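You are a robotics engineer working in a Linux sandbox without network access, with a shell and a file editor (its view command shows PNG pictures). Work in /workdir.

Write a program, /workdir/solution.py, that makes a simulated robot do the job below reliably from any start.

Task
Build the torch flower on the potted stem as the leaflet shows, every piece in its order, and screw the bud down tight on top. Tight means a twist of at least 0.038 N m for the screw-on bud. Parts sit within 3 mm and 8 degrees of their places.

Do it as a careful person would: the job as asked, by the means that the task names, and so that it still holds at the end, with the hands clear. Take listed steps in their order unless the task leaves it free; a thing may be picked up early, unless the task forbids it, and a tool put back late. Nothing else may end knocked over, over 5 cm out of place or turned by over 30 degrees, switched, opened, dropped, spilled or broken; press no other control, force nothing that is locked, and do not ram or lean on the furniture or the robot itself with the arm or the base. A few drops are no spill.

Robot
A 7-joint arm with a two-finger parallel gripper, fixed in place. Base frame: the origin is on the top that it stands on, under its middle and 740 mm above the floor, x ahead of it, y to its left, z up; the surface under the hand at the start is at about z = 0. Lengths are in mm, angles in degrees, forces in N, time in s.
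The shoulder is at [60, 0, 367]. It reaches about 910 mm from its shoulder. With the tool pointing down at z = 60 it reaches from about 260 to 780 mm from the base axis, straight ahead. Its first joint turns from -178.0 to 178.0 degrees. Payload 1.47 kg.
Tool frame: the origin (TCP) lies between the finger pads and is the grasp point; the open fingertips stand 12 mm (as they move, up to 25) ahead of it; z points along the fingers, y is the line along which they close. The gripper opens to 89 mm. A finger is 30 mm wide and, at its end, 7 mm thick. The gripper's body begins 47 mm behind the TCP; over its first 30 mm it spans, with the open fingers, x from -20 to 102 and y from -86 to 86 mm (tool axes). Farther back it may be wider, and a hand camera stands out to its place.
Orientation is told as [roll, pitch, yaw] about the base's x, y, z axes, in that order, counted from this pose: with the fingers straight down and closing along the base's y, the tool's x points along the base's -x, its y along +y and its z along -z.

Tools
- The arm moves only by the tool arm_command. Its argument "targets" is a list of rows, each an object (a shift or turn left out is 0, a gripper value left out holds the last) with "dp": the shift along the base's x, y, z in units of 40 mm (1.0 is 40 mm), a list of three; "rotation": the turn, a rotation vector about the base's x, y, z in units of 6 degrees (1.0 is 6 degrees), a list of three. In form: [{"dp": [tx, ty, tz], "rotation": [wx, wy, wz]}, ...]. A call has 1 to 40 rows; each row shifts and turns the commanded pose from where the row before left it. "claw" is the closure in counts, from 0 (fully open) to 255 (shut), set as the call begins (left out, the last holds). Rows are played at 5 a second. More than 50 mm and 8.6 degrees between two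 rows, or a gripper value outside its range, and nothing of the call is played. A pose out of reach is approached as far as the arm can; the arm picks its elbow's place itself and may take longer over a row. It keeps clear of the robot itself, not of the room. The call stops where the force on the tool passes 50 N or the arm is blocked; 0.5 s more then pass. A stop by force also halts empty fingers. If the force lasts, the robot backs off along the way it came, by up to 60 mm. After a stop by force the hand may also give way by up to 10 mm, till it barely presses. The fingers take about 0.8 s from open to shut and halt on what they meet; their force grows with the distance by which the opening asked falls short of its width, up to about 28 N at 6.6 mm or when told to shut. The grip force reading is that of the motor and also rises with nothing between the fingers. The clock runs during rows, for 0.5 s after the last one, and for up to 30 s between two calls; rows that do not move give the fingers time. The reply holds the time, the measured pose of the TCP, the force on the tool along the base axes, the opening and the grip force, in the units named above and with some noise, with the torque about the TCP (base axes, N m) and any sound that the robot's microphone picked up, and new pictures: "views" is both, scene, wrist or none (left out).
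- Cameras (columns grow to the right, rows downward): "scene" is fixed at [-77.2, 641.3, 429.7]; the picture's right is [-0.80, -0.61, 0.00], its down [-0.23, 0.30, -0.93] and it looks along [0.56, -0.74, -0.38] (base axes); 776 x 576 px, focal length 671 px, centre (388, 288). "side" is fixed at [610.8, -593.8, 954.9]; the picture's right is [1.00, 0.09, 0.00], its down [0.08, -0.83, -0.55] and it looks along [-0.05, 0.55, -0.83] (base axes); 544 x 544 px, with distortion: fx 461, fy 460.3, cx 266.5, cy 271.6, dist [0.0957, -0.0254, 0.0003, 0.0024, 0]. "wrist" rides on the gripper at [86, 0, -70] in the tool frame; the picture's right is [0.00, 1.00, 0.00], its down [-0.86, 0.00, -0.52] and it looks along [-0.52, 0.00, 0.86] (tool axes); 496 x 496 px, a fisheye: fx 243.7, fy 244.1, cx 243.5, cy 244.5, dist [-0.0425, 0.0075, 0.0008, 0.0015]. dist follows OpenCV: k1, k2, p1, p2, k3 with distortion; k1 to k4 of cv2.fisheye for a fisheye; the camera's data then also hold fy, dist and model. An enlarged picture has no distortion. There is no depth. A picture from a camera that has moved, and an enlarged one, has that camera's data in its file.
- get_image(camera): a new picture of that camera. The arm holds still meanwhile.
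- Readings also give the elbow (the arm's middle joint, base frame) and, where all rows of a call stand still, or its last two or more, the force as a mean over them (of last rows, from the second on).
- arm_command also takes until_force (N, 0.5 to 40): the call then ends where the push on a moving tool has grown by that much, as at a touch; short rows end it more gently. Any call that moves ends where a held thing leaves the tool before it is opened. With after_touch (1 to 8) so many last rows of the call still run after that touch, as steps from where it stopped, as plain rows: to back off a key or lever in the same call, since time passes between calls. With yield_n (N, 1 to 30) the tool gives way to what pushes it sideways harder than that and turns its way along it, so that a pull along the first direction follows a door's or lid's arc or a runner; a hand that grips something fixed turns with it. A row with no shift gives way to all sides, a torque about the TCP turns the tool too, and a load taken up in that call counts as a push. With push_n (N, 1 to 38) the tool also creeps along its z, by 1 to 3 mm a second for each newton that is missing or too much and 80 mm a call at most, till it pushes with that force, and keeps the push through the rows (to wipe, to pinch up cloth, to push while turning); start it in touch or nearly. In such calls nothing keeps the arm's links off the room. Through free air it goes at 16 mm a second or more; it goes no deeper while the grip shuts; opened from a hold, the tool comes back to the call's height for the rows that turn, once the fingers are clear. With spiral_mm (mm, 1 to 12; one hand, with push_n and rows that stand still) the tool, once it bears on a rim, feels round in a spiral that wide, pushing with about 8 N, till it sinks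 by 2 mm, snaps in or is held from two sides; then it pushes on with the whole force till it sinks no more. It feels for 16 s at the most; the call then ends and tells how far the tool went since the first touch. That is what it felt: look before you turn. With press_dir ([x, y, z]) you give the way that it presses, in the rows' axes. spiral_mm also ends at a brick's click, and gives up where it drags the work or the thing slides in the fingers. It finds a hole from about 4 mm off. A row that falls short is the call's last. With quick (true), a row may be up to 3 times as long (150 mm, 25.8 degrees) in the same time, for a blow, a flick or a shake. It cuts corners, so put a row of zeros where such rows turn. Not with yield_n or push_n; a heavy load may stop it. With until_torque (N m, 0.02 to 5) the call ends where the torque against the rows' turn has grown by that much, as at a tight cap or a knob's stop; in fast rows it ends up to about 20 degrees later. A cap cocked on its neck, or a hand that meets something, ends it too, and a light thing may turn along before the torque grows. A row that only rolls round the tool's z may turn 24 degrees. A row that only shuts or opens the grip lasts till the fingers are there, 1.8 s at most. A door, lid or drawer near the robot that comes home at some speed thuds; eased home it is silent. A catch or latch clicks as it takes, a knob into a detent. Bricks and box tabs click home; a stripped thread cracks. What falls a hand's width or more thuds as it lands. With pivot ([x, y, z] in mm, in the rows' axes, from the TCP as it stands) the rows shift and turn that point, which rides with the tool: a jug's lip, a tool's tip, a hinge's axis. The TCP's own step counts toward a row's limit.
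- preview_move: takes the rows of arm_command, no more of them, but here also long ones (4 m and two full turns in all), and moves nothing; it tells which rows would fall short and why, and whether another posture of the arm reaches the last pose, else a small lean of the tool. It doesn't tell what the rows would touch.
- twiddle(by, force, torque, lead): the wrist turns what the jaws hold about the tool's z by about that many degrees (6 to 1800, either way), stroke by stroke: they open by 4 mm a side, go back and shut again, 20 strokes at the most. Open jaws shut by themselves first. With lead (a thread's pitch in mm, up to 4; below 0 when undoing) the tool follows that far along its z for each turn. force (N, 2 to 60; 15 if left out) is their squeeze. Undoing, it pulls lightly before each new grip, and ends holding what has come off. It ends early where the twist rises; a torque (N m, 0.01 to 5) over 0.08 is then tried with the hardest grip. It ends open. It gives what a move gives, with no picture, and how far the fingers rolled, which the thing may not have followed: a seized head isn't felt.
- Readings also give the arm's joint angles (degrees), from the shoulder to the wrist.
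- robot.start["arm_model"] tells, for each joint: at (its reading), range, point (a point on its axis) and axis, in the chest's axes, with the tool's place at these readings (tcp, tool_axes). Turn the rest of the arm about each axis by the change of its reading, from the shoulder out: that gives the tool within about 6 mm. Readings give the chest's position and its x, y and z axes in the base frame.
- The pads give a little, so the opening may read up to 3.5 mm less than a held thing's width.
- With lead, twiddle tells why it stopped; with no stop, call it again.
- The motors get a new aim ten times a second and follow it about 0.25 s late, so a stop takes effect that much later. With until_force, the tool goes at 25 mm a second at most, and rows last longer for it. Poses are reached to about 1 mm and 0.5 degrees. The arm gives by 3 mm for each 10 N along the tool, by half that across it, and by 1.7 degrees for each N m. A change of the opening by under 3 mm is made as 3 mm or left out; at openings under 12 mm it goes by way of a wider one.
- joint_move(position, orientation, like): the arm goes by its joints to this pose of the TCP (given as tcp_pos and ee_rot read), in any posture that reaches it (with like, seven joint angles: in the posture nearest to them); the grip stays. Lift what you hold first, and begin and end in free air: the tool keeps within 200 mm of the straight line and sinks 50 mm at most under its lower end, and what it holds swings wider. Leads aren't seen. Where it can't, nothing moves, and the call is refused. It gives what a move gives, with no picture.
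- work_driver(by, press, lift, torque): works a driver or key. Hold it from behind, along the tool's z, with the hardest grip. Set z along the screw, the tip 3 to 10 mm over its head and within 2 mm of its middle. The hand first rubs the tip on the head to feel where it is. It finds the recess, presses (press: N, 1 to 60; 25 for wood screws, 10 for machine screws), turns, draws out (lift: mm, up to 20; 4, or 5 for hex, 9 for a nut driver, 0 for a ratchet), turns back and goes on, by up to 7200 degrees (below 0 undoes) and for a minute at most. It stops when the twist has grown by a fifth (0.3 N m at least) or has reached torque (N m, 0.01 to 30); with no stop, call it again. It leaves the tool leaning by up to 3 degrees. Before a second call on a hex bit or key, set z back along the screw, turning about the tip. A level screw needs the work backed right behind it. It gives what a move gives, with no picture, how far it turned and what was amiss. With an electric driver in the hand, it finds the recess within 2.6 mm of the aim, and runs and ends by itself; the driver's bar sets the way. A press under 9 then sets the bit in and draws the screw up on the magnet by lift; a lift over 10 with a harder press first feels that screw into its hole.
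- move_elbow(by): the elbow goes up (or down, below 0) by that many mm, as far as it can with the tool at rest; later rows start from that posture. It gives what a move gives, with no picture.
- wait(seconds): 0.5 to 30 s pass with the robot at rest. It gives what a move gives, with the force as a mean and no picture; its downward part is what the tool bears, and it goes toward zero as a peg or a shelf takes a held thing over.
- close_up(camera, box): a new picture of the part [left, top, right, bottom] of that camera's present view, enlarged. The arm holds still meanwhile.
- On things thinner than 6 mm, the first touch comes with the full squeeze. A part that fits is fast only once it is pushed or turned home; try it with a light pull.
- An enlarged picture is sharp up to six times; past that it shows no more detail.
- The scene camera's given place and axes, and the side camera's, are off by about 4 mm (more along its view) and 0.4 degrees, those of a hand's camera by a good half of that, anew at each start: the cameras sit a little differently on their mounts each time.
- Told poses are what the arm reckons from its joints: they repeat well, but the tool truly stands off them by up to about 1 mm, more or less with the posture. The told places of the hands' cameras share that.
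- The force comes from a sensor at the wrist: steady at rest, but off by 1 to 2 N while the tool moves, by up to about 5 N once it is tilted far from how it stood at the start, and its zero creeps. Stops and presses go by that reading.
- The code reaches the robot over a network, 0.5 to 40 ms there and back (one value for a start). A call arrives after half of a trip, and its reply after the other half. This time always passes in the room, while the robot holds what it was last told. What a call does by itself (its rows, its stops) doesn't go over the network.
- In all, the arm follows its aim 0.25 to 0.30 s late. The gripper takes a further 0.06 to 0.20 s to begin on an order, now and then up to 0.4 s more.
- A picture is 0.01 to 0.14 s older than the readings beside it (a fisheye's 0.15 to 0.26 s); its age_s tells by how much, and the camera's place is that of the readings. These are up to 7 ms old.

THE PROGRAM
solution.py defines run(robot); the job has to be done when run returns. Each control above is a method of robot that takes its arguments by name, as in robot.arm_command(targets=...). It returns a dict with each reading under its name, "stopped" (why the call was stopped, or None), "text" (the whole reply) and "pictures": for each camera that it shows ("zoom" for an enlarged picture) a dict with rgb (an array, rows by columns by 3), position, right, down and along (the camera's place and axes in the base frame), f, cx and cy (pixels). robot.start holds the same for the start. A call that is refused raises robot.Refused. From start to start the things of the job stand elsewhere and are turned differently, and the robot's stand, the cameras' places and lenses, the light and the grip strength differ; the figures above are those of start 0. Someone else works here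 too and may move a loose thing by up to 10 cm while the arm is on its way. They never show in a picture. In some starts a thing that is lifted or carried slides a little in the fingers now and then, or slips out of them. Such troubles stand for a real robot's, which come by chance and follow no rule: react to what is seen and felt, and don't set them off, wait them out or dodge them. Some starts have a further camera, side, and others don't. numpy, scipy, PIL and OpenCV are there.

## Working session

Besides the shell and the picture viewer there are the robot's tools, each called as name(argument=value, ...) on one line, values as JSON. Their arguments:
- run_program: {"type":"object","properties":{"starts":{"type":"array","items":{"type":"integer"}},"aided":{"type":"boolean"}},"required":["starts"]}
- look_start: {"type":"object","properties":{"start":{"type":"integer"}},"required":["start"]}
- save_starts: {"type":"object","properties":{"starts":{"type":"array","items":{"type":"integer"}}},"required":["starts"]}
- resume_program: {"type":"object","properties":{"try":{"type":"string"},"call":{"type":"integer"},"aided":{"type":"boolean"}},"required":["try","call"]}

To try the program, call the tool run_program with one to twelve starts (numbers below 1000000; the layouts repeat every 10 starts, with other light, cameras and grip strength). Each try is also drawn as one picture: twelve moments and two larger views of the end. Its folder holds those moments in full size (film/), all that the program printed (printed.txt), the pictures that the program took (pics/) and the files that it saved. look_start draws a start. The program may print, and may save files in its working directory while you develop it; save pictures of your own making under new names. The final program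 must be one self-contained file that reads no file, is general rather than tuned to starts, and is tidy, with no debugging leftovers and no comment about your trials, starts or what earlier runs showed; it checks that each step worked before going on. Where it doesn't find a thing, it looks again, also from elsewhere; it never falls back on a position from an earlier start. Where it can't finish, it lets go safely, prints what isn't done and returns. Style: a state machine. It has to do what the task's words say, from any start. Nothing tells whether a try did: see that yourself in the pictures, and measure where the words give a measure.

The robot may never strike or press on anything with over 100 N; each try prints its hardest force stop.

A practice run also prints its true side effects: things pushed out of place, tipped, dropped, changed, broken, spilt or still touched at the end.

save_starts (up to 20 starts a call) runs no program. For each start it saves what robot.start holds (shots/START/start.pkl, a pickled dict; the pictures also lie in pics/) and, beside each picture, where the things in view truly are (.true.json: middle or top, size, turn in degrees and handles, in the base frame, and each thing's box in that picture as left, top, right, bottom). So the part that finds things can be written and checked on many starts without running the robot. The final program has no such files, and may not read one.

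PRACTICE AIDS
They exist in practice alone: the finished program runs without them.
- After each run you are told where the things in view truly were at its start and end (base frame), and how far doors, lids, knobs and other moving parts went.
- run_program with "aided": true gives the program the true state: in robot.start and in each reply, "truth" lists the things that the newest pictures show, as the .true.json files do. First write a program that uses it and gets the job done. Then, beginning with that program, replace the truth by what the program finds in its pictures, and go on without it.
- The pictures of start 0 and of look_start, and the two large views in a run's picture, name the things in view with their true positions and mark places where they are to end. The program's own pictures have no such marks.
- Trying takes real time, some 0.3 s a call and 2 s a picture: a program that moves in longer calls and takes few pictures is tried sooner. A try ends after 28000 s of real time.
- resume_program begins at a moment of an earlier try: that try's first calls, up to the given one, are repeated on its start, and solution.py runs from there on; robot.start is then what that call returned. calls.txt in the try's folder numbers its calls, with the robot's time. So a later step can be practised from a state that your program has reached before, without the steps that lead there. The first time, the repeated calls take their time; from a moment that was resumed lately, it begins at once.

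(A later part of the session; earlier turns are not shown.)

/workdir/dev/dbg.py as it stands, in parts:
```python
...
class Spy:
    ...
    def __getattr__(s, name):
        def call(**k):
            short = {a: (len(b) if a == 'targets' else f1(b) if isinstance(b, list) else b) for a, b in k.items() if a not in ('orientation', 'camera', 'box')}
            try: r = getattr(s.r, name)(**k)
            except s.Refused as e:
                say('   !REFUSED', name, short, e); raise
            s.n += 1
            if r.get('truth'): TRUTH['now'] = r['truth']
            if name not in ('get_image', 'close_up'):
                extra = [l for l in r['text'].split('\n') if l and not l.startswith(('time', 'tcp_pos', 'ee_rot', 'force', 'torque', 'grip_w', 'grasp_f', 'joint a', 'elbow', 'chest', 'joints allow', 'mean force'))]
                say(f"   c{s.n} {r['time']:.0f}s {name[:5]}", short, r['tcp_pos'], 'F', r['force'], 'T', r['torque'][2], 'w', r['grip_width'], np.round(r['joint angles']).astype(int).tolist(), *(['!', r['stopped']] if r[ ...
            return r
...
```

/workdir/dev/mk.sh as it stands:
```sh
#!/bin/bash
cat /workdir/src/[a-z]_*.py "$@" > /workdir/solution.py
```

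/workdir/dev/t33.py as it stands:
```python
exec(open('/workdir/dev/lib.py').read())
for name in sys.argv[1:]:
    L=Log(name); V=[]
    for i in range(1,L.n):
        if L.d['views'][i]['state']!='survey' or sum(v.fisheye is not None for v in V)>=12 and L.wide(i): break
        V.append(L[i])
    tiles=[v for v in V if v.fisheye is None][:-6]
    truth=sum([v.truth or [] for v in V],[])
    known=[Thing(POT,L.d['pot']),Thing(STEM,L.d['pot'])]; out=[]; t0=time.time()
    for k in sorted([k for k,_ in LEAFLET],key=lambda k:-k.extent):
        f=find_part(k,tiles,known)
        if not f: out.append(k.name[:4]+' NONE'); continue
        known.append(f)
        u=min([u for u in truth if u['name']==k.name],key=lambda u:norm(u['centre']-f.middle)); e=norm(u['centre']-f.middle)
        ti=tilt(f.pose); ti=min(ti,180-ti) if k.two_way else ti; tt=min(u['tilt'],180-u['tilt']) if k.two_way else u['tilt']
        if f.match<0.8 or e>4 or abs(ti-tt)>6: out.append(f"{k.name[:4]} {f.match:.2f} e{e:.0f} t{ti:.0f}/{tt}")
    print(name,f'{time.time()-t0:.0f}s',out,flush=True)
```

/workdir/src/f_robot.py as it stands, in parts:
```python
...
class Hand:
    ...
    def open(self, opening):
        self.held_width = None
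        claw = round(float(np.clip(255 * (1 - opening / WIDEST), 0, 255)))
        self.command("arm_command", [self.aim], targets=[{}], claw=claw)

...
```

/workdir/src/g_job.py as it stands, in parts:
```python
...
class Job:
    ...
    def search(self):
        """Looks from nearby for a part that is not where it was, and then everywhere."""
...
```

resume_program(try="026_start40", call=692, aided=true)

```text
start 40: the program ran to its end; ended at 1403 s after 209 calls; force stops 1, the hardest at 50 N; side effects: none; picture: runs/027_start40/film.png
truly, at the start (base frame, mm): weighted stem pot middle [515.0, -67.0, 118.0], turned -132.0 degrees; moss disc middle [239.0, 92.0, 23.0], turned -37.0 degrees; ribbon bow middle [278.0, 160.0, 24.0], turned -37.0 degrees; leaf pair middle [425.0, 272.0, 17.0], turned -98.0 degrees; stem sleeve middle [413.0, 87.0, 26.0], turned -160.0 degrees; leaf pair middle [358.0, 188.0, 27.0], turned -40.0 degrees; stem sleeve middle [266.0, 298.0, 8.0], turned 90.0 degrees; calyx middle [334.0, 300.0, 24.0], turned 139.0 degrees; large whorl middle [815.0, -237.0, 26.0], turned -46.0 degrees; medium whorl middle [722.0, -132.0, 26.0], turned -46.0 degrees; small whorl middle [726.0, -336.0, 29.0], turned -46.0 degrees; wide petal cup middle [667.0, -239.0, 35.0], turned -46.0 degrees; medium petal cup middle [576.0, -237.0, 35.0], turned -46.0 degrees; narrow petal cup middle [551.0, -329.0, 17.0], turned -73.0 degrees; screw-on bud middle [451.0, 24.0, 12.0], turned -36.0 degrees; greenery board middle [347.0, 136.0, 13.0], turned -37.0 degrees
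truly, at the end (base frame, mm): weighted stem pot middle [509.0, -66.0, 118.0], turned -144.0 degrees; moss disc middle [510.0, -66.0, 46.0], turned 22.0 degrees; ribbon bow middle [508.0, -65.0, 57.0], turned 38.0 degrees; leaf pair middle [510.0, -66.0, 85.0], turned -55.0 degrees; stem sleeve middle [585.0, -76.0, 6.0], turned 171.0 degrees; leaf pair middle [510.0, -66.0, 71.0], turned 53.0 degrees; stem sleeve middle [585.0, -157.0, 6.0], turned 23.0 degrees; calyx middle [511.0, -67.0, 97.0], turned -30.0 degrees; large whorl middle [511.0, -63.0, 110.0], turned 66.0 degrees; medium whorl middle [507.0, -64.0, 125.0], turned 143.0 degrees; small whorl middle [509.0, -66.0, 144.0], turned 149.0 degrees; wide petal cup middle [510.0, -66.0, 164.0], turned 176.0 degrees; medium petal cup middle [510.0, -66.0, 180.0], turned 73.0 degrees; narrow petal cup middle [412.0, -217.0, 17.0], turned 93.0 degrees; screw-on bud middle [509.0, -66.0, 254.0], turned 178.0 degrees; greenery board middle [347.0, 136.0, 13.0], turned -37.0 degrees
13:choose reach pick set_down search choose reach pick carry thread release inspect screw regrip stroke regrip stroke regrip stroke regrip stroke regrip stroke regrip stroke regrip stroke regrip stroke regrip stroke regrip stroke regrip tighten regrip tighten inspect finish
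```

```bash
cd /workdir && python dev/lg.py 027_start40 . 'SCREW' c | cut -c1-190 | head -70; grep -n '!' runs/027_start40/log.txt | cut -c1-200 | head
```

```text
CHOOSE 13 screw-on bud
  ASIDE 8.675379139070039 57.0470226534876 [449.7,23.6,26.9] [301.2,-185.2,28.8] |REACH
   c693 1099s arm_c {1,claw: 57} [497.8,-9.7,290.1] F [0.4,-0.1,-0.2] T -0.01 w 68.7 stops so far: 1,the hardest at 50 N
   c694 1102s joint {[437.7,34.6,285.3]} [437.4,34.9,285.6] F [0.5,-0.1,-0.1] T -0.01 w 68.7 stops so far: 1,the hardest at 50 N
   c695 1104s arm_c {9} [437.3,34.3,69.0] F [0.2,0.1,-0.2] T -0.01 w 68.7 stops so far: 1,the hardest at 50 N
  fit#0 screw-on bud 0.85 moved [-1.1,0.2,-0.2] 0.1deg err[-0.1,-1.6,-1.2] tilt 88.1/88 |PICK
   c697 1105s arm_c {1} [436.8,35.3,69.2] F [0.1,0.1,-0.1] T 0.0 w 68.7 stops so far: 1,the hardest at 50 N
   c698 1108s arm_c {15,uf4.0} [448.5,25.0,26.3] F [0.4,0.4,0.0] T -0.02 w 68.7 stops so far: 1,the hardest at 50 N
   c699 1110s arm_c {1,claw: 255} [448.5,25.2,26.3] F [0.4,0.3,0.1] T -0.02 w 55.7 stops so far: 1,the hardest at 50 N
   c700 1111s arm_c {4,uf12} [449.3,25.7,41.3] F [0.5,0.0,-0.3] T -0.01 w 55.7 stops so far: 1,the hardest at 50 N |SET_DOWN
   c701 1114s arm_c {8} [448.6,25.5,292.1] F [0.5,0.2,-0.2] T -0.02 w 55.7 stops so far: 1,the hardest at 50 N
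   c702 1115s joint {[298.4,-169.5,290.4]} [298.1,-169.4,290.7] F [0.3,-0.2,0.2] T -0.02 w 55.7 stops so far: 1,the hardest at 50 N
   c703 1117s arm_c {8} [298.9,-170.2,95.6] F [0.8,-0.2,-0.2] T -0.04 w 55.7 stops so far: 1,the hardest at 50 N
   c704 1120s arm_c {9,uf4.0} [301.2,-185.1,54.0] F [0.3,-0.1,0.0] T -0.02 w 55.7 stops so far: 1,the hardest at 50 N
   c705 1123s arm_c {13,uf4.0} [300.9,-184.7,29.3] F [0.4,-0.1,-0.2] T -0.01 w 55.7 stops so far: 1,the hardest at 50 N
   c706 1124s arm_c {1,claw: 57} [300.9,-184.7,29.2] F [0.2,0.3,-0.4] T -0.01 w 69.3 stops so far: 1,the hardest at 50 N
   c707 1125s arm_c {4} [298.8,-169.5,71.1] F [0.6,-0.4,-0.2] T -0.03 w 69.3 stops so far: 1,the hardest at 50 N |SEARCH
   c708 1127s arm_c {1,claw: 255} [298.9,-169.7,71.1] F [0.6,-0.2,-0.4] T -0.03 w 0.0 stops so far: 1,the hardest at 50 N
   c709 1129s arm_c {7} [298.5,-168.5,289.8] F [0.4,0.2,-0.5] T -0.03 w 0.0 stops so far: 1,the hardest at 50 N
   c710 1131s joint {[344.8,-265.6,290.0]} [344.9,-266.0,289.9] F [0.6,0.0,0.0] T -0.02 w 0.0 stops so far: 1,the hardest at 50 N
   c711 1132s joint {[319.3,-290.5,290.0]} [319.4,-290.7,290.4] F [0.5,-0.3,0.2] T -0.01 w 0.0 stops so far: 1,the hardest at 50 N
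   c712 1133s joint {[304.9,-302.7,290.1]} [305.0,-302.9,290.8] F [0.3,0.4,0.0] T -0.02 w 0.0 stops so far: 1,the hardest at 50 N
   c713 1134s joint {[259.9,-274.2,290.1]} [259.2,-273.9,290.2] F [0.9,0.2,0.1] T -0.04 w 0.0 stops so far: 1,the hardest at 50 N
   c714 1135s arm_c {3} [259.7,-274.2,290.1] F [0.9,0.2,0.0] T -0.05 w 0.0 stops so far: 1,the hardest at 50 N
   c718 1136s joint {[300.3,-306.1,290.2]} [300.6,-306.5,290.2] F [0.5,-0.3,-0.2] T -0.01 w 0.0 stops so far: 1,the hardest at 50 N
   c719 1137s joint {[310.9,-297.5,290.2]} [311.1,-297.5,290.3] F [0.3,-0.4,0.1] T 0.0 w 0.0 stops so far: 1,the hardest at 50 N
   c720 1138s joint {[331.1,-279.2,290.3]} [331.2,-278.7,290.0] F [0.4,-0.1,-0.1] T -0.01 w 0.0 stops so far: 1,the hardest at 50 N
   c721 1139s joint {[328.0,-208.0,290.4]} [327.9,-207.3,289.8] F [0.4,0.0,-0.2] T -0.02 w 0.0 stops so far: 1,the hardest at 50 N
   c722 1140s arm_c {3} [328.0,-207.8,290.0] F [0.5,-0.1,-0.1] T -0.01 w 0.0 stops so far: 1,the hardest at 50 N
   c726 1142s joint {[375.3,-125.6,290.1]} [375.5,-124.9,290.0] F [1.0,0.9,-0.2] T -0.05 w 0.0 stops so far: 1,the hardest at 50 N
   c727 1143s arm_c {3} [375.3,-125.8,289.9] F [0.5,0.3,-0.4] T -0.03 w 0.0 stops so far: 1,the hardest at 50 N
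  found screw-on bud 0.97 [302.0,-188.9,11.6] err[1.0,-1.9,-0.4] tilt 88.5/88  0.4s
CHOOSE 13 screw-on bud
  plan cost 3.8 lean 62 wtilt 27 contact 14.6 drop 0 brush 0.0 width 26.4 pick [306.4,-186.0,33.3] |REACH
   c732 1145s arm_c {1,claw: 145} [375.3,-125.8,289.8] F [0.4,0.0,-0.3] T -0.01 w 38.0 stops so far: 1,the hardest at 50 N
   c733 1147s joint {[325.2,-177.9,292.4]} [324.7,-178.3,291.8] F [0.2,0.0,0.3] T -0.03 w 38.0 stops so far: 1,the hardest at 50 N
   c734 1149s arm_c {9} [325.4,-177.6,73.3] F [0.9,0.1,0.0] T -0.03 w 38.0 stops so far: 1,the hardest at 50 N
  fit#3 screw-on bud 0.96 moved [1.1,-0.1,0.1] 0.9deg err[2.1,-2.0,-0.3] tilt 87.7/88 |PICK
   c736 1150s arm_c {1} [326.4,-177.9,73.4] F [0.4,-0.1,-0.2] T -0.04 w 38.0 stops so far: 1,the hardest at 50 N
   c737 1154s arm_c {15,uf4.0} [307.4,-184.9,33.0] F [0.6,0.1,-0.1] T -0.03 w 38.0 stops so far: 1,the hardest at 50 N
   c738 1155s arm_c {1,claw: 255} [307.5,-184.9,33.0] F [0.7,-0.1,-0.1] T -0.04 w 24.1 stops so far: 1,the hardest at 50 N
   c739 1156s arm_c {4,uf12} [307.1,-184.6,46.8] F [0.7,-0.2,-0.4] T -0.05 w 24.1 stops so far: 1,the hardest at 50 N |CARRY
   c740 1158s arm_c {8} [307.3,-184.8,296.8] F [0.7,-0.1,-0.4] T -0.05 w 24.1 stops so far: 1,the hardest at 50 N
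   c741 1161s joint {[433.1,-123.9,296.5]} [432.9,-123.8,296.3] F [0.3,-0.3,0.0] T -0.07 w 24.1 stops so far: 1,the hardest at 50 N
   c742 1163s joint {[538.7,7.3,296.5]} [538.6,7.5,296.5] F [0.3,0.0,-0.3] T -0.04 w 24.1 stops so far: 1,the hardest at 50 N
   c743 1164s arm_c {3} [538.5,7.3,296.5] F [0.2,-0.2,0.0] T -0.04 w 24.1 stops so far: 1,the hardest at 50 N
  fit#4 screw-on bud 0.95 moved [0.1,-0.2,-0.4] 2.3deg err[0.5,-1.9,1.3] tilt 1.8/1
   c746 1166s arm_c {5} [579.4,-91.1,294.5] F [0.4,-0.1,0.0] T -0.06 w 24.1 stops so far: 1,the hardest at 50 N
  fit#5 stem 0.92 moved [-0.0,-0.8,0.1] 0.0deg err[0.3,-2.5] |THREAD
   c748 1167s arm_c {4} [529.4,-55.3,277.1] F [0.5,0.0,-0.2] T -0.05 w 24.1 stops so far: 1,the hardest at 50 N
   c749 1169s arm_c {8,uf3.5} [530.4,-54.8,267.9] F [0.0,0.5,0.6] T -0.03 w 23.5 ! row 8: force |RELEASE
   c750 1170s arm_c {1,claw: 145} [530.4,-54.8,267.8] F [0.4,-0.1,-0.2] T -0.06 w 38.3 stops so far: 1,the hardest at 50 N
   c751 1172s arm_c {4} [561.3,-29.9,289.3] F [0.6,-0.1,-0.2] T -0.07 w 38.3 stops so far: 1,the hardest at 50 N |INSPECT
   c752 1173s arm_c {1} [561.1,-29.9,322.2] F [0.3,-0.2,-0.4] T -0.06 w 38.3 stops so far: 1,the hardest at 50 N
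   c753 1174s arm_c {1,claw: 0} [561.0,-29.5,322.6] F [0.4,-0.3,-0.3] T -0.07 w 88.7 stops so far: 1,the hardest at 50 N
   c754 1175s joint {[527.1,-50.1,334.3]} [526.5,-49.8,334.0] F [0.3,-0.1,0.0] T -0.05 w 88.7 stops so far: 1,the hardest at 50 N
   c755 1176s joint {[524.8,-68.0,340.2]} [524.4,-67.1,339.9] F [0.3,-0.4,0.0] T -0.07 w 88.7 stops so far: 1,the hardest at 50 N
   c756 1178s joint {[521.3,-87.8,330.4]} [520.9,-87.4,330.6] F [0.2,-0.3,-0.4] T -0.03 w 88.7 stops so far: 1,the hardest at 50 N
   c757 1180s joint {[481.2,-119.2,324.8]} [481.0,-119.4,324.9] F [0.3,0.0,0.1] T -0.01 w 88.7 stops so far: 1,the hardest at 50 N
   c758 1181s arm_c {3} [481.1,-118.9,324.6] F [0.4,0.1,-0.1] T -0.01 w 88.7 stops so far: 1,the hardest at 50 N
   c760 1183s arm_c {5} [497.5,-10.4,324.7] F [0.3,0.0,-0.4] T -0.01 w 88.7 stops so far: 1,the hardest at 50 N
  fit#6 screw-on bud 0.98 moved [1.1,0.9,-0.2] 2.5deg err[1.4,-1.6,0.2] tilt 0.4/0
59:   c749 1169s arm_c {'targets': 8, 'until_force': 3.5} [530.4, -54.8, 267.9] F [0.0, 0.5, 0.6] T -0.03 w 23.5 [10, 49, -2, 66, -29, 119, 146] ! stopped in row 8: the force on the tool changed by as
```

View /workdir/runs/027_start40/film.png

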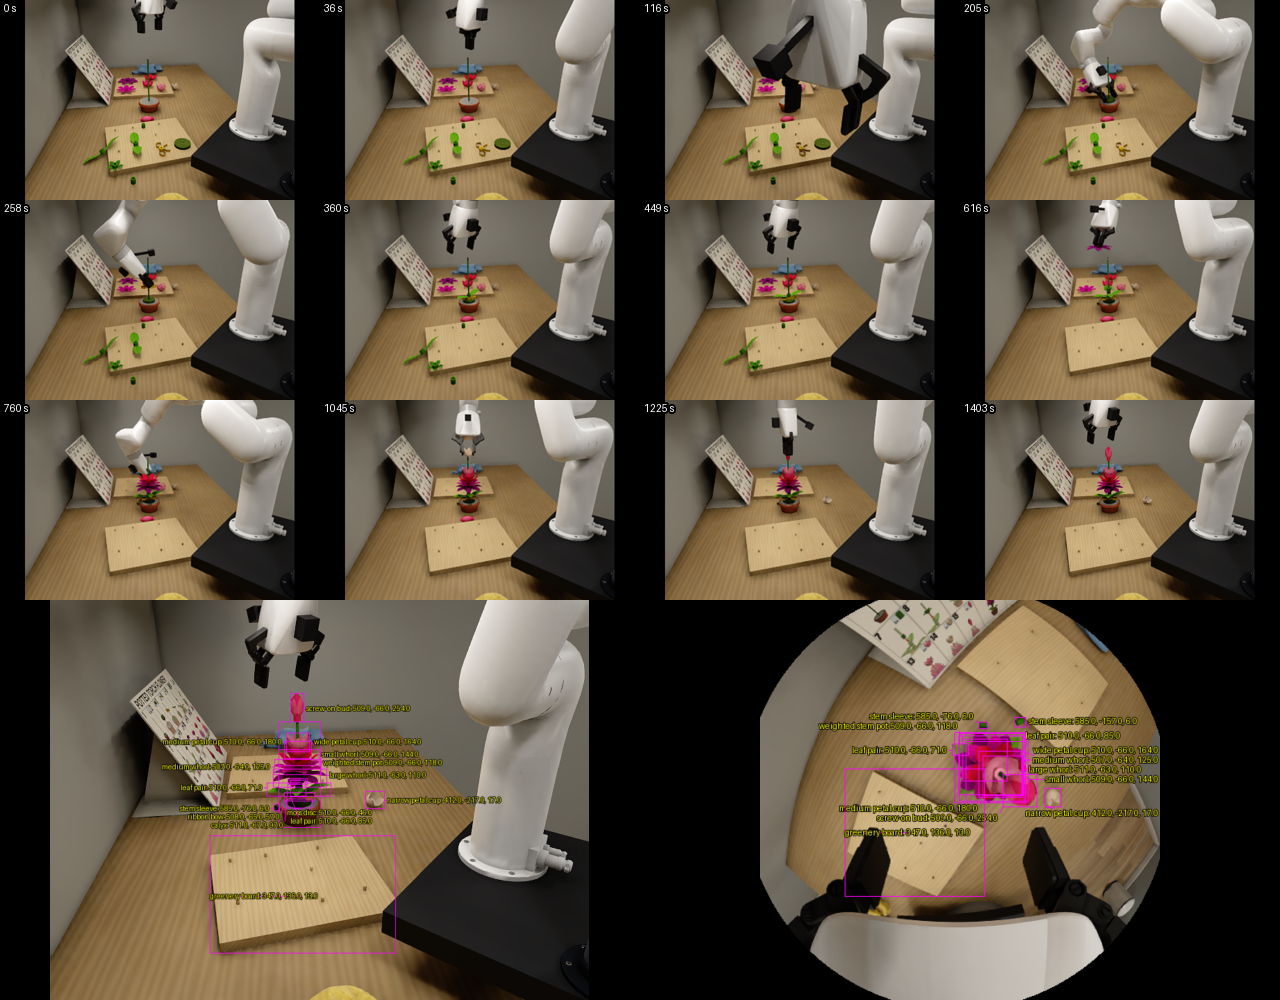

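```bash
cd /workdir && grep -c "stops so far" runs/026_start40/log.txt; sed -i "s/'joints allow', 'mean force'))\]/'joints allow', 'mean force', 'force stops so', 'stops so'))]/" dev/dbg.py; grep -m1 "so far" runs/027_start40/log.txt | cut -c1-250; timeout 550 python dev/t33.py 026_start40 026_start47 026_start42 2>&1 | tail -20 | cut -c1-250; bash dev/mk.sh dev/dbg.py
```

```text
0
   c693 1099s arm_c {'targets': 1, 'claw': 57} [497.8, -9.7, 290.1] F [0.4, -0.1, -0.2] T -0.01 w 68.7 [-11, -13, 10, 142, 1, 36, 7] stops so far: 1, the hardest at 50 N
026_start40 21s ['narr 0.77 e1 t2/0']
Traceback (most recent call last):
  File "/workdir/dev/t33.py", line 11, in <module>
    f=find_part(k,tiles,known)
  File "/workdir/src/d_vision.py", line 441, in find_part
    for patch in blobs(view, kind.colour, others)]
                 ~~~~~^^^^^^^^^^^^^^^^^^^^^^^^^^^
  File "/workdir/src/d_vision.py", line 294, in blobs
    room = view.unhidden() * (1 - view.covered_by(others))
                                  ~~~~~~~~~~~~~~~^^^^^^^^
  File "/workdir/src/d_vision.py", line 159, in covered_by
    key = (thing.kind.name, thing.pose.tobytes())
                            ^^^^^^^^^^^^^^^^^^
AttributeError: 'NoneType' object has no attribute 'tobytes'
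```

```bash
cd /workdir && cat dev/t33.py; timeout 550 python dev/t33.py 026_start42 2>&1 | tail -20 | cut -c1-250
```

```text
exec(open('/workdir/dev/lib.py').read())
for name in sys.argv[1:]:
    L=Log(name); V=[]
    for i in range(1,L.n):
        if L.d['views'][i]['state']!='survey' or sum(v.fisheye is not None for v in V)>=12 and L.wide(i): break
        V.append(L[i])
    tiles=[v for v in V if v.fisheye is None][:-6]
    truth=sum([v.truth or [] for v in V],[])
    known=[Thing(POT,L.d['pot']),Thing(STEM,L.d['pot'])]; out=[]; t0=time.time()
    for k in sorted([k for k,_ in LEAFLET],key=lambda k:-k.extent):
        f=find_part(k,tiles,known)
        if not f: out.append(k.name[:4]+' NONE'); continue
        known.append(f)
        u=min([u for u in truth if u['name']==k.name],key=lambda u:norm(u['centre']-f.middle)); e=norm(u['centre']-f.middle)
        ti=tilt(f.pose); ti=min(ti,180-ti) if k.two_way else ti; tt=min(u['tilt'],180-u['tilt']) if k.two_way else u['tilt']
        if f.match<0.8 or e>4 or abs(ti-tt)>6: out.append(f"{k.name[:4]} {f.match:.2f} e{e:.0f} t{ti:.0f}/{tt}")
    print(name,f'{time.time()-t0:.0f}s',out,flush=True)
026_start42 22s ['ribb 0.72 e3 t0/0', 'narr 0.71 e2 t0/0']
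```

run_program(starts=[61,63,64], aided=true)

```text
start 61: the program ran to its end; ended at 1026 s after 741 calls; force stops 0; side effects: none; picture: runs/028_start61/film.png
truly, at the start (base frame, mm): weighted stem pot middle [445.0, -64.0, 118.0], turned -27.0 degrees; moss disc middle [165.0, 133.0, 23.0], turned -45.0 degrees; ribbon bow middle [304.0, 283.0, 24.0], turned -95.0 degrees; leaf pair middle [245.0, -24.0, 11.0], turned -36.0 degrees; stem sleeve middle [382.0, 78.0, 6.0], turned -135.0 degrees; leaf pair middle [277.0, 218.0, 26.0], turned -45.0 degrees; stem sleeve middle [439.0, 195.0, 26.0], turned -95.0 degrees; calyx middle [272.0, 124.0, 24.0], turned -45.0 degrees; large whorl middle [809.0, -218.0, 26.0], turned -45.0 degrees; medium whorl middle [713.0, -115.0, 26.0], turned -45.0 degrees; small whorl middle [721.0, -318.0, 29.0], turned -45.0 degrees; wide petal cup middle [645.0, -262.0, 35.0], turned -154.0 degrees; medium petal cup middle [569.0, -223.0, 35.0], turned -45.0 degrees; narrow petal cup middle [593.0, -372.0, 17.0], turned -119.0 degrees; screw-on bud middle [467.0, 142.0, 14.0], turned -22.0 degrees; greenery board middle [278.0, 161.0, 13.0], turned -45.0 degrees
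truly, at the end (base frame, mm): weighted stem pot middle [448.0, -64.0, 118.0], turned -45.0 degrees; moss disc middle [448.0, -64.0, 46.0], turned -78.0 degrees; ribbon bow middle [447.0, -67.0, 57.0], turned 153.0 degrees; leaf pair middle [448.0, -64.0, 101.0], turned 63.0 degrees; stem sleeve middle [448.0, -64.0, 114.0], turned -82.0 degrees; leaf pair middle [447.0, -65.0, 71.0], turned -28.0 degrees; stem sleeve middle [448.0, -64.0, 85.0], turned -168.0 degrees; calyx middle [446.0, -66.0, 128.0], turned -137.0 degrees; large whorl middle [450.0, -63.0, 142.0], turned 27.0 degrees; medium whorl middle [447.0, -61.0, 157.0], turned 104.0 degrees; small whorl middle [448.0, -64.0, 176.0], turned -93.0 degrees; wide petal cup middle [448.0, -64.0, 196.0], turned 54.0 degrees; medium petal cup middle [448.0, -64.0, 212.0], turned -103.0 degrees; narrow petal cup middle [448.0, -64.0, 227.0], turned 34.0 degrees; screw-on bud middle [448.0, -64.0, 254.0], turned -155.0 degrees; greenery board middle [278.0, 161.0, 13.0], turned -45.0 degrees
0:survey choose reach pick carry thread release inspect; 13:choose reach search choose reach pick carry thread release inspect screw regrip stroke regrip stroke regrip stroke regrip stroke regrip stroke regrip stroke regrip stroke regrip stroke regrip stroke regrip stroke regrip tighten regrip tighten regrip tighten inspect finish

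start 63: the program ran to its end; ended at 1104 s after 795 calls; force stops 0; side effects: none; picture: runs/028_start63/film.png
truly, at the start (base frame, mm): weighted stem pot middle [276.0, -383.0, 118.0], turned -162.0 degrees; moss disc middle [226.0, -90.0, 23.0], turned -78.0 degrees; ribbon bow middle [259.0, -240.0, 24.0], turned 154.0 degrees; leaf pair middle [452.0, 20.0, 25.0], turned 51.0 degrees; stem sleeve middle [484.0, -233.0, 8.0], turned 33.0 degrees; leaf pair middle [414.0, -122.0, 26.0], turned 50.0 degrees; stem sleeve middle [347.0, -248.0, 26.0], turned 31.0 degrees; calyx middle [311.0, -157.0, 24.0], turned -78.0 degrees; large whorl middle [418.0, -726.0, 26.0], turned -90.0 degrees; medium whorl middle [423.0, -585.0, 26.0], turned -90.0 degrees; small whorl middle [263.0, -758.0, 29.0], turned -81.0 degrees; wide petal cup middle [320.0, -576.0, 35.0], turned 56.0 degrees; medium petal cup middle [241.0, -582.0, 35.0], turned -87.0 degrees; narrow petal cup middle [129.0, -694.0, 17.0], turned -135.0 degrees; screw-on bud middle [309.0, 23.0, 12.0], turned 123.0 degrees; greenery board middle [336.0, -129.0, 13.0], turned -78.0 degrees
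truly, at the end (base frame, mm): weighted stem pot middle [276.0, -382.0, 118.0], turned 23.0 degrees; moss disc middle [276.0, -382.0, 46.0], turned -37.0 degrees; ribbon bow middle [278.0, -380.0, 57.0], turned -55.0 degrees; leaf pair middle [276.0, -382.0, 71.0], turned 126.0 degrees; stem sleeve middle [276.0, -383.0, 114.0], turned -114.0 degrees; leaf pair middle [276.0, -382.0, 101.0], turned 30.0 degrees; stem sleeve middle [277.0, -383.0, 85.0], turned 36.0 degrees; calyx middle [274.0, -382.0, 128.0], turned 156.0 degrees; large whorl middle [273.0, -385.0, 142.0], turned -131.0 degrees; medium whorl middle [274.0, -382.0, 157.0], turned 153.0 degrees; small whorl middle [276.0, -383.0, 176.0], turned -121.0 degrees; wide petal cup middle [276.0, -382.0, 196.0], turned 85.0 degrees; medium petal cup middle [276.0, -382.0, 212.0], turned 47.0 degrees; narrow petal cup middle [275.0, -384.0, 227.0], turned -105.0 degrees; screw-on bud middle [276.0, -382.0, 254.0], turned -61.0 degrees; greenery board middle [336.0, -129.0, 13.0], turned -78.0 degrees
0:survey choose reach pick carry thread release inspect; 13:choose reach pick carry thread release inspect screw regrip stroke regrip stroke regrip stroke regrip stroke regrip stroke regrip stroke regrip stroke regrip stroke regrip stroke regrip stroke regrip tighten regrip tighten regrip tighten regrip tighten regrip tighten regrip tighten regrip tighten regrip tighten inspect finish

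start 64: the program ran to its end; ended at 1095 s after 806 calls; force stops 0; side effects: none; picture: runs/028_start64/film.png
truly, at the start (base frame, mm): weighted stem pot middle [393.0, 348.0, 118.0], turned 89.0 degrees; moss disc middle [46.0, 238.0, 23.0], turned 0.0 degrees; ribbon bow middle [209.0, 182.0, 15.0], turned 61.0 degrees; leaf pair middle [129.0, 497.0, 11.0], turned -147.0 degrees; stem sleeve middle [256.0, 472.0, 8.0], turned 85.0 degrees; leaf pair middle [-30.0, 438.0, 11.0], turned 108.0 degrees; stem sleeve middle [210.0, 316.0, 26.0], turned -58.0 degrees; calyx middle [128.0, 308.0, 24.0], turned 0.0 degrees; large whorl middle [726.0, 418.0, 26.0], turned 0.0 degrees; medium whorl middle [536.0, 424.0, 26.0], turned 91.0 degrees; small whorl middle [735.0, 285.0, 29.0], turned 0.0 degrees; wide petal cup middle [642.0, 319.0, 35.0], turned -179.0 degrees; medium petal cup middle [582.0, 240.0, 35.0], turned 25.0 degrees; narrow petal cup middle [670.0, 166.0, 17.0], turned 175.0 degrees; screw-on bud middle [253.0, 284.0, 13.0], turned 51.0 degrees; whorl board middle [655.0, 335.0, 13.0], turned 0.0 degrees
truly, at the end (base frame, mm): weighted stem pot middle [388.0, 348.0, 118.0], turned 42.0 degrees; moss disc middle [387.0, 349.0, 46.0], turned -95.0 degrees; ribbon bow middle [386.0, 350.0, 57.0], turned 65.0 degrees; leaf pair middle [387.0, 348.0, 71.0], turned -114.0 degrees; stem sleeve middle [388.0, 348.0, 85.0], turned -9.0 degrees; leaf pair middle [388.0, 348.0, 101.0], turned 156.0 degrees; stem sleeve middle [387.0, 349.0, 114.0], turned 111.0 degrees; calyx middle [385.0, 350.0, 128.0], turned 136.0 degrees; large whorl middle [386.0, 345.0, 142.0], turned -113.0 degrees; medium whorl middle [385.0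, 349.0, 157.0], turned 169.0 degrees; small whorl middle [387.0, 348.0, 176.0], turned -1.0 degrees; wide petal cup middle [388.0, 348.0, 196.0], turned -31.0 degrees; medium petal cup middle [387.0, 348.0, 212.0], turned -131.0 degrees; narrow petal cup middle [387.0, 349.0, 227.0], turned 84.0 degrees; screw-on bud middle [388.0, 348.0, 254.0], turned 82.0 degrees; greenery board middle [106.0, 338.0, 13.0], turned 0.0 degrees
0:survey choose reach pick carry thread release inspect; 13:choose reach search choose reach pick carry thread release inspect screw regrip stroke regrip stroke regrip stroke regrip stroke regrip stroke regrip stroke regrip stroke regrip stroke regrip stroke regrip stroke regrip tighten regrip tighten regrip tighten regrip tighten regrip tighten inspect finish
```

```bash
cd /workdir; ls runs/028_start63; cat dev/yaws.py; for r in 61 63 64; do echo == $r; awk '/^TIGHTEN/{f=1} f' runs/028_start$r/log.txt | python -c "
import sys,re
o=[]
for l in sys.stdin:
    if l.startswith('TIGHTEN'): o.append('\nT:')
    elif l.startswith('REGRIP'): o.append('\nR:')
    elif l.startswith('INSPECT'): break
    m=re.search(r'F \[(.*?)\] T (\S+)',l)
    if m: o.append(m.group(2)+'/'+m.group(1).split(', ')[2])
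    if 'turned' in l: o.append(l.strip())
print(' '.join(o))"; done; grep -h -m1 ' rel ' runs/028_start6*/log.txt
```

```text
calls.txt
film
film.png
log.pkl
log.txt
pics
printed.txt
snaps.pkl
solution.py
import pickle,glob,sys,numpy as np
d=pickle.load(open(sorted(glob.glob(f'/workdir/runs/{sys.argv[1]}*'))[-1]+'/log.pkl','rb'))
last=None
for i,v in enumerate(d['views']):
    T=[u for u in v['truth'] or [] if 'board' not in u['name'] and np.hypot(*(np.array(u['centre'][:2])-d['pot'][:2,3]))<10]
    if not T: continue
    T.sort(key=lambda u:u['centre'][2]*('pot' not in u['name']))
    s=' '.join(f"{u['name'][:4]}{u['centre'][2]:.0f}:{u['yaw']:.0f}" for u in T if 'sleeve' not in u['name'] and 'moss' not in u['name'])
    if s!=last and (len(sys.argv)<3 or v['state'] in sys.argv[2:]): print(i,v['state'][:4],s)
    last=s
== 61

T: 0.03/4.8 0.03/4.8 0.03/5.1 0.03/4.2 0.03/5.0 0.02/4.6 0.05/4.7 0.04/4.4 turned 2151 zero 0.023 z 225.4 
R: 0.03/1.1 0.02/1.2 0.02/1.1 0.02/1.0 0.02/1.1 0.03/1.1 turned 2151 zero 0.020 z 225.7 pot [447.0, -64.0] -39.0 rel 269.0 
T: 0.02/3.2 0.04/3.5 0.08/3.8 0.08/3.8 0.07/3.2 0.05/3.1 0.04/4.1 0.09/4.2 turned 2169 zero 0.020 z 225.7 
R: 0.02/0.9 0.02/0.7 0.02/0.7 0.02/0.9 0.02/0.8 0.04/0.6 turned 2169 zero 0.020 z 225.8 pot [447.0, -64.0] -40.0 rel 252.0 
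T: 0.07/2.9 0.07/3.1 0.11/4.2 0.12/4.0 0.03/1.0 0.02/0.7 turned 2169 zero 0.020 z 225.8
== 63

T: 0.01/4.4 0.01/4.3 -0.01/4.2 0.01/4.2 0.01/4.4 -0.01/4.2 0.0/3.6 0.01/4.0 turned 2153 zero 0.000 z 226.4 
R: -0.01/0.3 0.01/0.1 0.01/0.4 0.01/0.4 0.01/0.3 0.0/0.2 turned 2153 zero 0.010 z 226.1 pot [275.0, -382.0] 25.0 rel 96.0 
T: 0.02/2.7 0.01/3.2 0.02/3.1 0.01/2.9 0.0/3.0 0.02/3.1 0.01/3.2 0.0/2.9 turned 2181 zero 0.010 z 226.1 
R: 0.01/0.0 0.0/0.1 0.0/0.1 0.01/0.1 0.0/0.3 0.0/0.0 turned 2181 zero 0.003 z 226.3 pot [275.0, -382.0] 24.0 rel 66.0 
T: 0.01/2.6 0.0/2.9 0.0/2.8 0.0/2.8 0.01/2.8 0.0/2.8 0.0/2.8 0.0/2.9 turned 2209 zero 0.003 z 226.3 
R: 0.0/0.4 0.0/0.2 0.0/0.0 0.0/0.2 0.0/0.0 0.0/0.0 turned 2209 zero 0.000 z 226.2 pot [275.0, -382.0] 24.0 rel 38.0 
T: 0.0/2.5 0.0/2.8 0.01/3.0 0.02/2.7 0.01/2.7 0.0/2.8 0.01/2.6 0.0/2.7 turned 2237 zero 0.000 z 226.2 
R: 0.0/0.2 0.0/-0.1 0.0/0.1 0.0/-0.1 0.0/0.0 0.01/0.1 turned 2237 zero 0.000 z 225.9 pot [275.0, -382.0] 24.0 rel 10.0 
T: 0.01/2.7 0.01/2.9 0.02/2.8 0.01/2.6 0.01/2.7 0.02/2.7 0.0/2.7 0.01/2.8 turned 2264 zero 0.000 z 225.9 
R: 0.0/0.3 0.01/0.2 0.01/0.0 0.01/0.0 0.01/0.0 0.0/0.1 0.01/0.1 turned 2264 zero 0.007 z 225.7 pot [275.0, -382.0] 24.0 rel 342.0 
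T: 0.0/2.5 0.0/4.5 0.01/4.3 0.01/4.0 0.0/3.9 0.0/3.9 0.0/2.7 0.0/2.5 turned 2292 zero 0.007 z 225.7 
R: 0.0/0.1 0.0/0.2 0.0/0.1 0.0/0.2 0.0/0.1 0.0/0.2 turned 2292 zero 0.000 z 225.6 pot [275.0, -382.0] 24.0 rel 313.0 
T: 0.01/2.6 0.01/2.6 0.0/2.9 0.01/2.9 0.02/2.9 0.04/2.5 0.03/2.8 0.05/2.6 turned 2316 zero 0.000 z 225.6 
R: 0.0/0.0 -0.01/-0.1 -0.01/-0.2 -0.01/-0.2 -0.01/-0.1 -0.01/0.0 turned 2316 zero -0.010 z 225.6 pot [276.0, -383.0] 24.0 rel 289.0 
T: -0.02/2.4 0.03/2.6 0.05/2.6 0.06/2.7 0.02/2.7 0.05/2.9 0.05/2.6 0.19/2.4 0.0/0.0 -0.01/0.1 turned 2316 zero -0.010 z 225.6
== 64

T: 0.0/4.8 0.01/4.9 0.01/4.7 0.02/4.6 0.0/4.8 0.02/5.1 0.01/4.3 0.0/4.7 turned 2153 zero 0.000 z 226.4 
R: 0.0/0.6 0.01/0.7 0.01/0.7 0.01/0.7 0.01/0.7 0.01/0.8 turned 2153 zero 0.010 z 226.3 pot [387.0, 347.0] 59.0 rel 88.0 
T: 0.02/3.1 0.03/5.2 0.02/5.3 0.02/5.4 0.01/5.2 0.01/5.4 0.01/5.3 0.03/5.5 turned 2181 zero 0.010 z 226.3 
R: 0.01/0.7 0.01/0.8 0.01/0.7 0.01/0.6 0.01/0.5 0.01/0.6 turned 2181 zero 0.010 z 226.4 pot [387.0, 348.0] 59.0 rel 60.0 
T: 0.01/3.1 0.05/3.2 0.05/3.3 0.05/3.1 0.06/3.1 0.06/3.4 0.06/3.3 0.05/3.3 turned 2197 zero 0.010 z 226.4 
R: 0.01/0.7 0.01/0.7 0.01/0.6 0.01/0.8 0.01/0.8 0.0/0.9 turned 2197 zero 0.010 z 226.5 pot [387.0, 348.0] 58.0 rel 45.0 
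T: 0.01/3.2 0.06/3.7 0.05/4.1 0.03/4.3 0.05/3.9 0.03/4.0 0.04/3.7 0.04/3.2 turned 2212 zero 0.010 z 226.5 
R: 0.01/0.6 0.01/0.6 0.01/0.6 0.01/0.6 0.01/0.7 0.01/3.2 turned 2212 zero 0.010 z 226.4 pot [388.0, 348.0] 44.0 rel 43.0 
T: 0.0/5.3 0.05/5.0 0.13/5.0 0.0/0.7 0.0/0.6 turned 2212 zero 0.010 z 226.4
  turned 0 zero 0.030 z 231.4 pot [446.0, -63.0] -27.0 rel 249.0
  turned 0 zero 0.007 z 231.8 pot [276.0, -383.0] -162.0 rel 276.0
  turned 0 zero -0.005 z 232.0 pot [394.0, 347.0] 90.0 rel 54.0
```

```bash
cd /workdir && cat > dev/scr.py <<'E'
import sys,re,glob
for r in sys.argv[1:]:
    o=[]; on=False
    for l in open(sorted(glob.glob(f'/workdir/runs/{r}*'))[-1]+'/log.txt'):
        if l.startswith('SCREW'): on=True
        if not on: continue
        if l.startswith(('TIGHTEN','STROKE')): o.append(l[0]+':')
        elif l.startswith('REGRIP'): o.append('\nR:')
        elif l.startswith('INSPECT'): o.append('\nI')
        m=re.search(r'(\S+)\] F \[(.*?)\] T (\S+)',l)
        if m: o.append(f"{m.group(3).replace('0.0','')}/{m.group(2).split(', ')[2]}"+('@'+m.group(1) if 'claw\': 255' in l or 'torque' in l else '')+'!'*('!' in l))
        if ' rel ' in l: o.append('['+' '.join(l.split()[1:2]+l.split()[-3:])+']')
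    print(r,' '.join(o))
E
python dev/scr.py 028_start63 028_start64 | grep -v "T:" | cut -c1-200; awk '/^STROKE/{f++} f==3' runs/028_start63/log.txt | cut -c1-220
```

```text
028_start63 1/0.1 /0.0 /0.0 /0.1 
R: /-0.1 1/0.0 1/-0.1 1/-0.1 /-0.2 /0.0@276.4 [0 -162.0 rel 276.0] S: /-2.0@275.9 
R: /0.4 /0.2 -1/0.2 /0.2 -1/0.3 -1/0.0 -2/0.3@276.3 [230 -162.0 rel 46.0] S: -1/0.1@275.9 
R: /0.1 -1/0.3 /0.4 /0.2 -1/0.3 /0.5 -1/0.4@276.4 [459 -163.0 rel 180.0] S: -1/0.3@275.6 
R: -1/0.2 /0.3 1/0.1 1/-0.1 1/0.0 1/0.1 2/0.1@276.5 [688 -166.0 rel 314.0] S: -1/0.4@275.9 
R: /0.6 /0.1 /0.2 1/0.2 /0.0 /0.2 1/0.3@276.7 [918 -166.0 rel 84.0] S: /0.4@276.2 
R: /0.6 /0.2 /0.2 /-0.1 /0.0 /0.0 1/0.2@275.5 [1147 -166.0 rel 214.0] S: 2/-1.9@274.7 
R: /0.2 1/0.2 /0.1 /0.0 /0.2 /0.0 1/0.2@276.7 [1377 -168.0 rel 346.0] S: 1/0.3@276.1 
R: 1/0.2 /0.1 /0.2 /0.3 /0.2 /0.3 1/0.4@275.3 [1607 -168.0 rel 116.0] S: 2/0.2@275.3 
R: 1/0.0 /0.1 2/0.0 2/0.0 2/-0.2 2/0.0 1/0.8@276.9 [1836 25.0 rel 54.0] S: 1/0.1@275.9 
R: 1/-0.1 /-0.2 1/0.1 1/-0.2 1/-0.1 1/-0.1 1/0.1@275.7 [2065 25.0 rel 184.0] S: /0.4@275.6 
I -1/0.3 -2/0.1 -2/0.1 -1/0.0 /0.0
028_start64 /0.7 /0.6 /0.5 /0.8 
R: /0.8 /0.8 -1/0.7 /0.7 -1/0.8 /0.7@276.1 [0 90.0 rel 54.0] S: -1/0.7@275.4 
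R: /0.7 /0.6 1/0.6 1/0.5 /0.5 1/0.5 1/0.8@276.0 [230 90.0 rel 184.0] S: -1/0.6@275.5 
R: /0.8 /0.6 1/0.6 1/0.5 1/0.6 1/0.7 1/0.9@275.8 [459 89.0 rel 315.0] S: 1/0.5@275.6 
R: /0.7 /0.7 -1/0.6 -1/0.6 -1/0.6 /0.6 /0.7@276.2 [688 78.0 rel 97.0] S: -2/0.7@275.7 
R: 1/0.8 /0.7 /0.6 /0.7 /0.6 1/0.4 1/1.0@276.4 [917 76.0 rel 231.0] S: /0.7@276.0 
R: -1/0.2 /0.7 /0.6 /0.7 /0.7 1/0.6 /0.7@276.3 [1146 77.0 rel 0.0] S: 1/-1.4@275.7 
R: 1/0.6 /0.7 1/0.8 1/0.7 1/0.8 1/0.7 /0.7@275.3 [1374 73.0 rel 135.0] S: 1/-1.5@275.1 
R: /0.7 1/0.6 /0.7 /0.5 /0.6 /0.6 /0.6@276.8 [1604 60.0 rel 279.0] S: -1/0.7@276.2 
R: 1/0.6 1/0.6 /0.5 /0.5 /0.5 /0.5 /0.7@276.4 [1833 60.0 rel 50.0] S: 1/0.7@275.8 
R: 1/0.7 1/0.6 /0.7 /0.7 1/0.7 /0.6 1/0.6@275.9 [2061 59.0 rel 183.0] S: 1/0.6@275.6 
I /0.6 -1/0.9 -2/0.9 /0.8 /0.8
STROKE 13 screw-on bud real 517s
   c593 840s arm_c {'targets': 33, 'until_torque': 0.04} [275.0, -383.2, 275.6] F [-0.3, 0.9, 0.3] T -0.01 w 23.5 [-44, -2, -16, 128, -1, 54, 115]
  turned 688 zero -0.003 z 230.5
REGRIP 13 screw-on bud real 537s
   c594 842s arm_c {'targets': 1, 'claw': 152} [275.1, -383.6, 275.9] F [-0.3, 0.3, 0.2] T -0.01 w 36.5 [-44, -2, -16, 128, -1, 54, 115]
   c596 845s arm_c {'targets': 12} [274.7, -383.6, 276.5] F [-0.3, 0.5, 0.3] T 0.0 w 36.5 [-38, -2, -23, 128, -1, 54, -115]
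  fit#221 screw-on bud 0.91 moved [-0.0, -1.5, -0.6] 0.0deg err[-0.9, -0.4, 0.4] tilt 0.0/0 
   c598 846s arm_c {'targets': 2} [274.7, -384.4, 276.4] F [-0.1, 0.3, 0.1] T 0.01 w 36.5 [-38, -2, -23, 128, -1, 54, -115]
   c599 847s wait {'seconds': 0.5} [274.7, -384.6, 276.5] F [0.0, 0.1, -0.1] T 0.01 w 36.5 [-38, -2, -23, 128, -1, 54, -115]
   c600 848s wait {'seconds': 0.5} [274.6, -384.6, 276.5] F [0.0, 0.4, 0.0] T 0.01 w 36.5 [-38, -2, -23, 128, -1, 54, -115]
   c601 849s wait {'seconds': 0.5} [274.6, -384.6, 276.5] F [0.0, 0.4, 0.1] T 0.01 w 36.5 [-38, -2, -23, 128, -1, 54, -115]
   c602 850s arm_c {'targets': 1, 'claw': 255} [274.7, -384.6, 276.5] F [0.1, 0.3, 0.1] T 0.02 w 24.5 [-38, -2, -23, 128, -1, 54, -115]
  turned 688 zero 0.010 z 230.0 pot [275.0, -384.0] -166.0 rel 314.0
```

```bash
cd /workdir && ls runs/028_start63/film runs/028_start63/pics | head -30; tail -3 runs/028_start63/calls.txt | cut -c1-200; python dev/yaws.py 028_start63 inspect regrip | tail -32 | cut -c1-150;  grep STACK runs/028*/log.txt | cut -c1-300
```

```text
runs/028_start63/film:
00_0s.png
01_36s.png
02_72s.png
03_124s.png
04_185s.png
05_259s.png
06_359s.png
07_499s.png
08_690s.png
09_807s.png
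10_946s.png
11_1104s.png

runs/028_start63/pics:
000_scene.json
000_scene.png
000_side.json
000_side.png
000_wrist.json
000_wrist.png
007_wrist.json
007_wrist.png
008_zoom.json
008_zoom.png
009_zoom.json
009_zoom.png
012_wrist.json
012_wrist.png
013_zoom.json
792 1102.7 s arm_command
793 1102.7 s close_up
794 1103.6 s arm_command
113 insp weig118:-162 ribb57:120
119 insp weig118:-162 ribb57:120 leaf71:-59
131 insp weig118:-162 ribb57:120 leaf71:-58 leaf101:-153
143 insp weig118:-162 ribb57:120 leaf71:-58 leaf101:-153 caly129:-27
149 insp weig118:-162 ribb57:120 leaf71:-58 leaf101:-155 caly129:-28 larg142:44
155 insp weig118:-162 ribb57:120 leaf71:-58 leaf101:-155 caly128:-28 larg142:45 medi157:-32
161 insp weig118:-162 ribb57:120 leaf71:-58 leaf101:-155 caly128:-28 larg142:44 medi157:-32 smal176:55
167 insp weig118:-162 ribb57:120 leaf71:-58 leaf101:-155 caly128:-28 larg142:44 medi157:-32 smal176:55 wide196:-100
173 insp weig118:-162 ribb57:120 leaf71:-58 leaf101:-155 caly128:-28 larg142:44 medi157:-32 smal176:55 wide196:-100 medi212:-137
179 insp weig118:-162 ribb57:120 leaf71:-58 leaf101:-155 caly128:-28 larg142:44 medi157:-32 smal176:55 wide196:-100 medi212:-137 narr227:70
185 insp weig118:-162 ribb57:120 leaf71:-59 leaf101:-155 caly128:-28 larg142:44 medi157:-32 smal176:55 wide196:-100 medi212:-137 narr227:70 scre260:11
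188 regr weig118:-162 ribb57:120 leaf71:-59 leaf101:-155 caly128:-28 larg142:44 medi157:-32 smal176:55 wide196:-100 medi212:-137 narr227:70 scre259:-1
190 regr weig118:-163 ribb57:119 leaf71:-60 leaf101:-156 caly128:-29 larg142:43 medi157:-33 smal176:54 wide196:-101 medi212:-138 narr227:69 scre259:17
192 regr weig118:-166 ribb57:116 leaf71:-63 leaf101:-159 caly128:-32 larg142:40 medi157:-36 smal176:50 wide196:-104 medi212:-141 narr227:66 scre258:14
194 regr weig118:-166 ribb57:116 leaf71:-63 leaf101:-159 caly128:-32 larg142:40 medi157:-36 smal176:50 wide196:-104 medi212:-141 narr227:66 scre257:-8
196 regr weig118:-166 ribb57:116 leaf71:-63 leaf101:-159 caly128:-32 larg142:40 medi157:-36 smal176:50 wide196:-104 medi212:-141 narr227:66 scre257:48
198 regr weig118:-168 ribb57:114 leaf71:-64 leaf101:-160 caly128:-34 larg142:39 medi157:-37 smal176:49 wide196:-106 medi212:-143 narr227:64 scre256:17
200 regr weig118:-168 ribb57:114 leaf71:-64 leaf101:-161 caly128:-34 larg142:39 medi157:-37 smal176:49 wide196:-106 medi212:-143 narr227:64 scre255:-5
202 regr weig118:25 ribb57:-54 leaf71:128 leaf101:31 caly128:158 larg142:-129 medi157:155 smal176:-119 wide196:86 medi212:49 narr227:-104 scre255:79
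204 regr weig118:25 ribb57:-54 leaf71:128 leaf101:31 caly128:158 larg142:-129 medi157:154 smal176:-119 wide196:86 medi212:49 narr227:-104 scre255:-151
206 regr weig118:25 ribb57:-54 leaf71:128 leaf101:31 caly128:158 larg142:-129 medi157:154 smal176:-119 wide196:86 medi212:49 narr227:-104 scre254:149
207 regr weig118:25 ribb57:-54 leaf71:128 leaf101:31 caly128:158 larg142:-130 medi157:154 smal176:-119 wide196:86 medi212:49 narr227:-104 scre254:121
208 regr weig118:24 ribb57:-54 leaf71:127 leaf101:31 caly128:158 larg142:-130 medi157:154 smal176:-119 wide196:86 medi212:49 narr227:-104 scre254:90
209 regr weig118:24 ribb57:-54 leaf71:127 leaf101:31 caly128:158 larg142:-130 medi157:154 smal176:-119 wide196:86 medi212:49 narr227:-104 scre254:62
210 regr weig118:24 ribb57:-54 leaf71:127 leaf101:31 caly128:158 larg142:-130 medi157:154 smal176:-120 wide196:86 medi212:49 narr227:-104 scre254:34
211 regr weig118:24 ribb57:-54 leaf71:127 leaf101:31 caly128:158 larg142:-130 medi157:154 smal176:-120 wide196:86 medi212:49 narr227:-104 scre254:6
213 regr weig118:24 ribb57:-54 leaf71:127 leaf101:31 caly128:157 larg142:-130 medi157:154 smal176:-120 wide196:86 medi212:48 narr227:-104 scre254:-23
214 regr weig118:24 ribb57:-54 leaf71:127 leaf101:31 caly128:157 larg142:-130 medi157:154 smal176:-120 wide196:86 medi212:48 narr227:-104 scre254:-47
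215 insp weig118:23 ribb57:-55 leaf71:126 leaf101:30 caly128:156 larg142:-131 medi157:153 smal176:-121 wide196:85 medi212:47 narr227:-105 scre254:-61
runs/028_start61/log.txt:STACK [('ribbon bow', 0.0), ('leaf pair', -0.6), ('leaf pair', -0.0), ('calyx', -1.1), ('large whorl', 0.1), ('medium whorl', 0.2), ('small whorl', -0.7), ('wide petal cup', -1.1), ('medium petal cup', -2.0), ('narrow petal cup', 0.2)]
runs/028_start63/log.txt:STACK [('ribbon bow', 0.0), ('leaf pair', 1.6), ('leaf pair', -3.1), ('calyx', -1.4), ('large whorl', -0.7), ('medium whorl', 0.5), ('small whorl', 0.1), ('wide petal cup', -1.6), ('medium petal cup', -2.6), ('narrow petal cup', -2.4)]
runs/028_start64/log.txt:STACK [('ribbon bow', 0.0), ('leaf pair', 1.5), ('leaf pair', 1.3), ('calyx', 0.4), ('large whorl', -0.2), ('medium whorl', -0.9), ('small whorl', -0.4), ('wide petal cup', 1.9), ('medium petal cup', -1.2), ('narrow petal cup', -1.7)]
```

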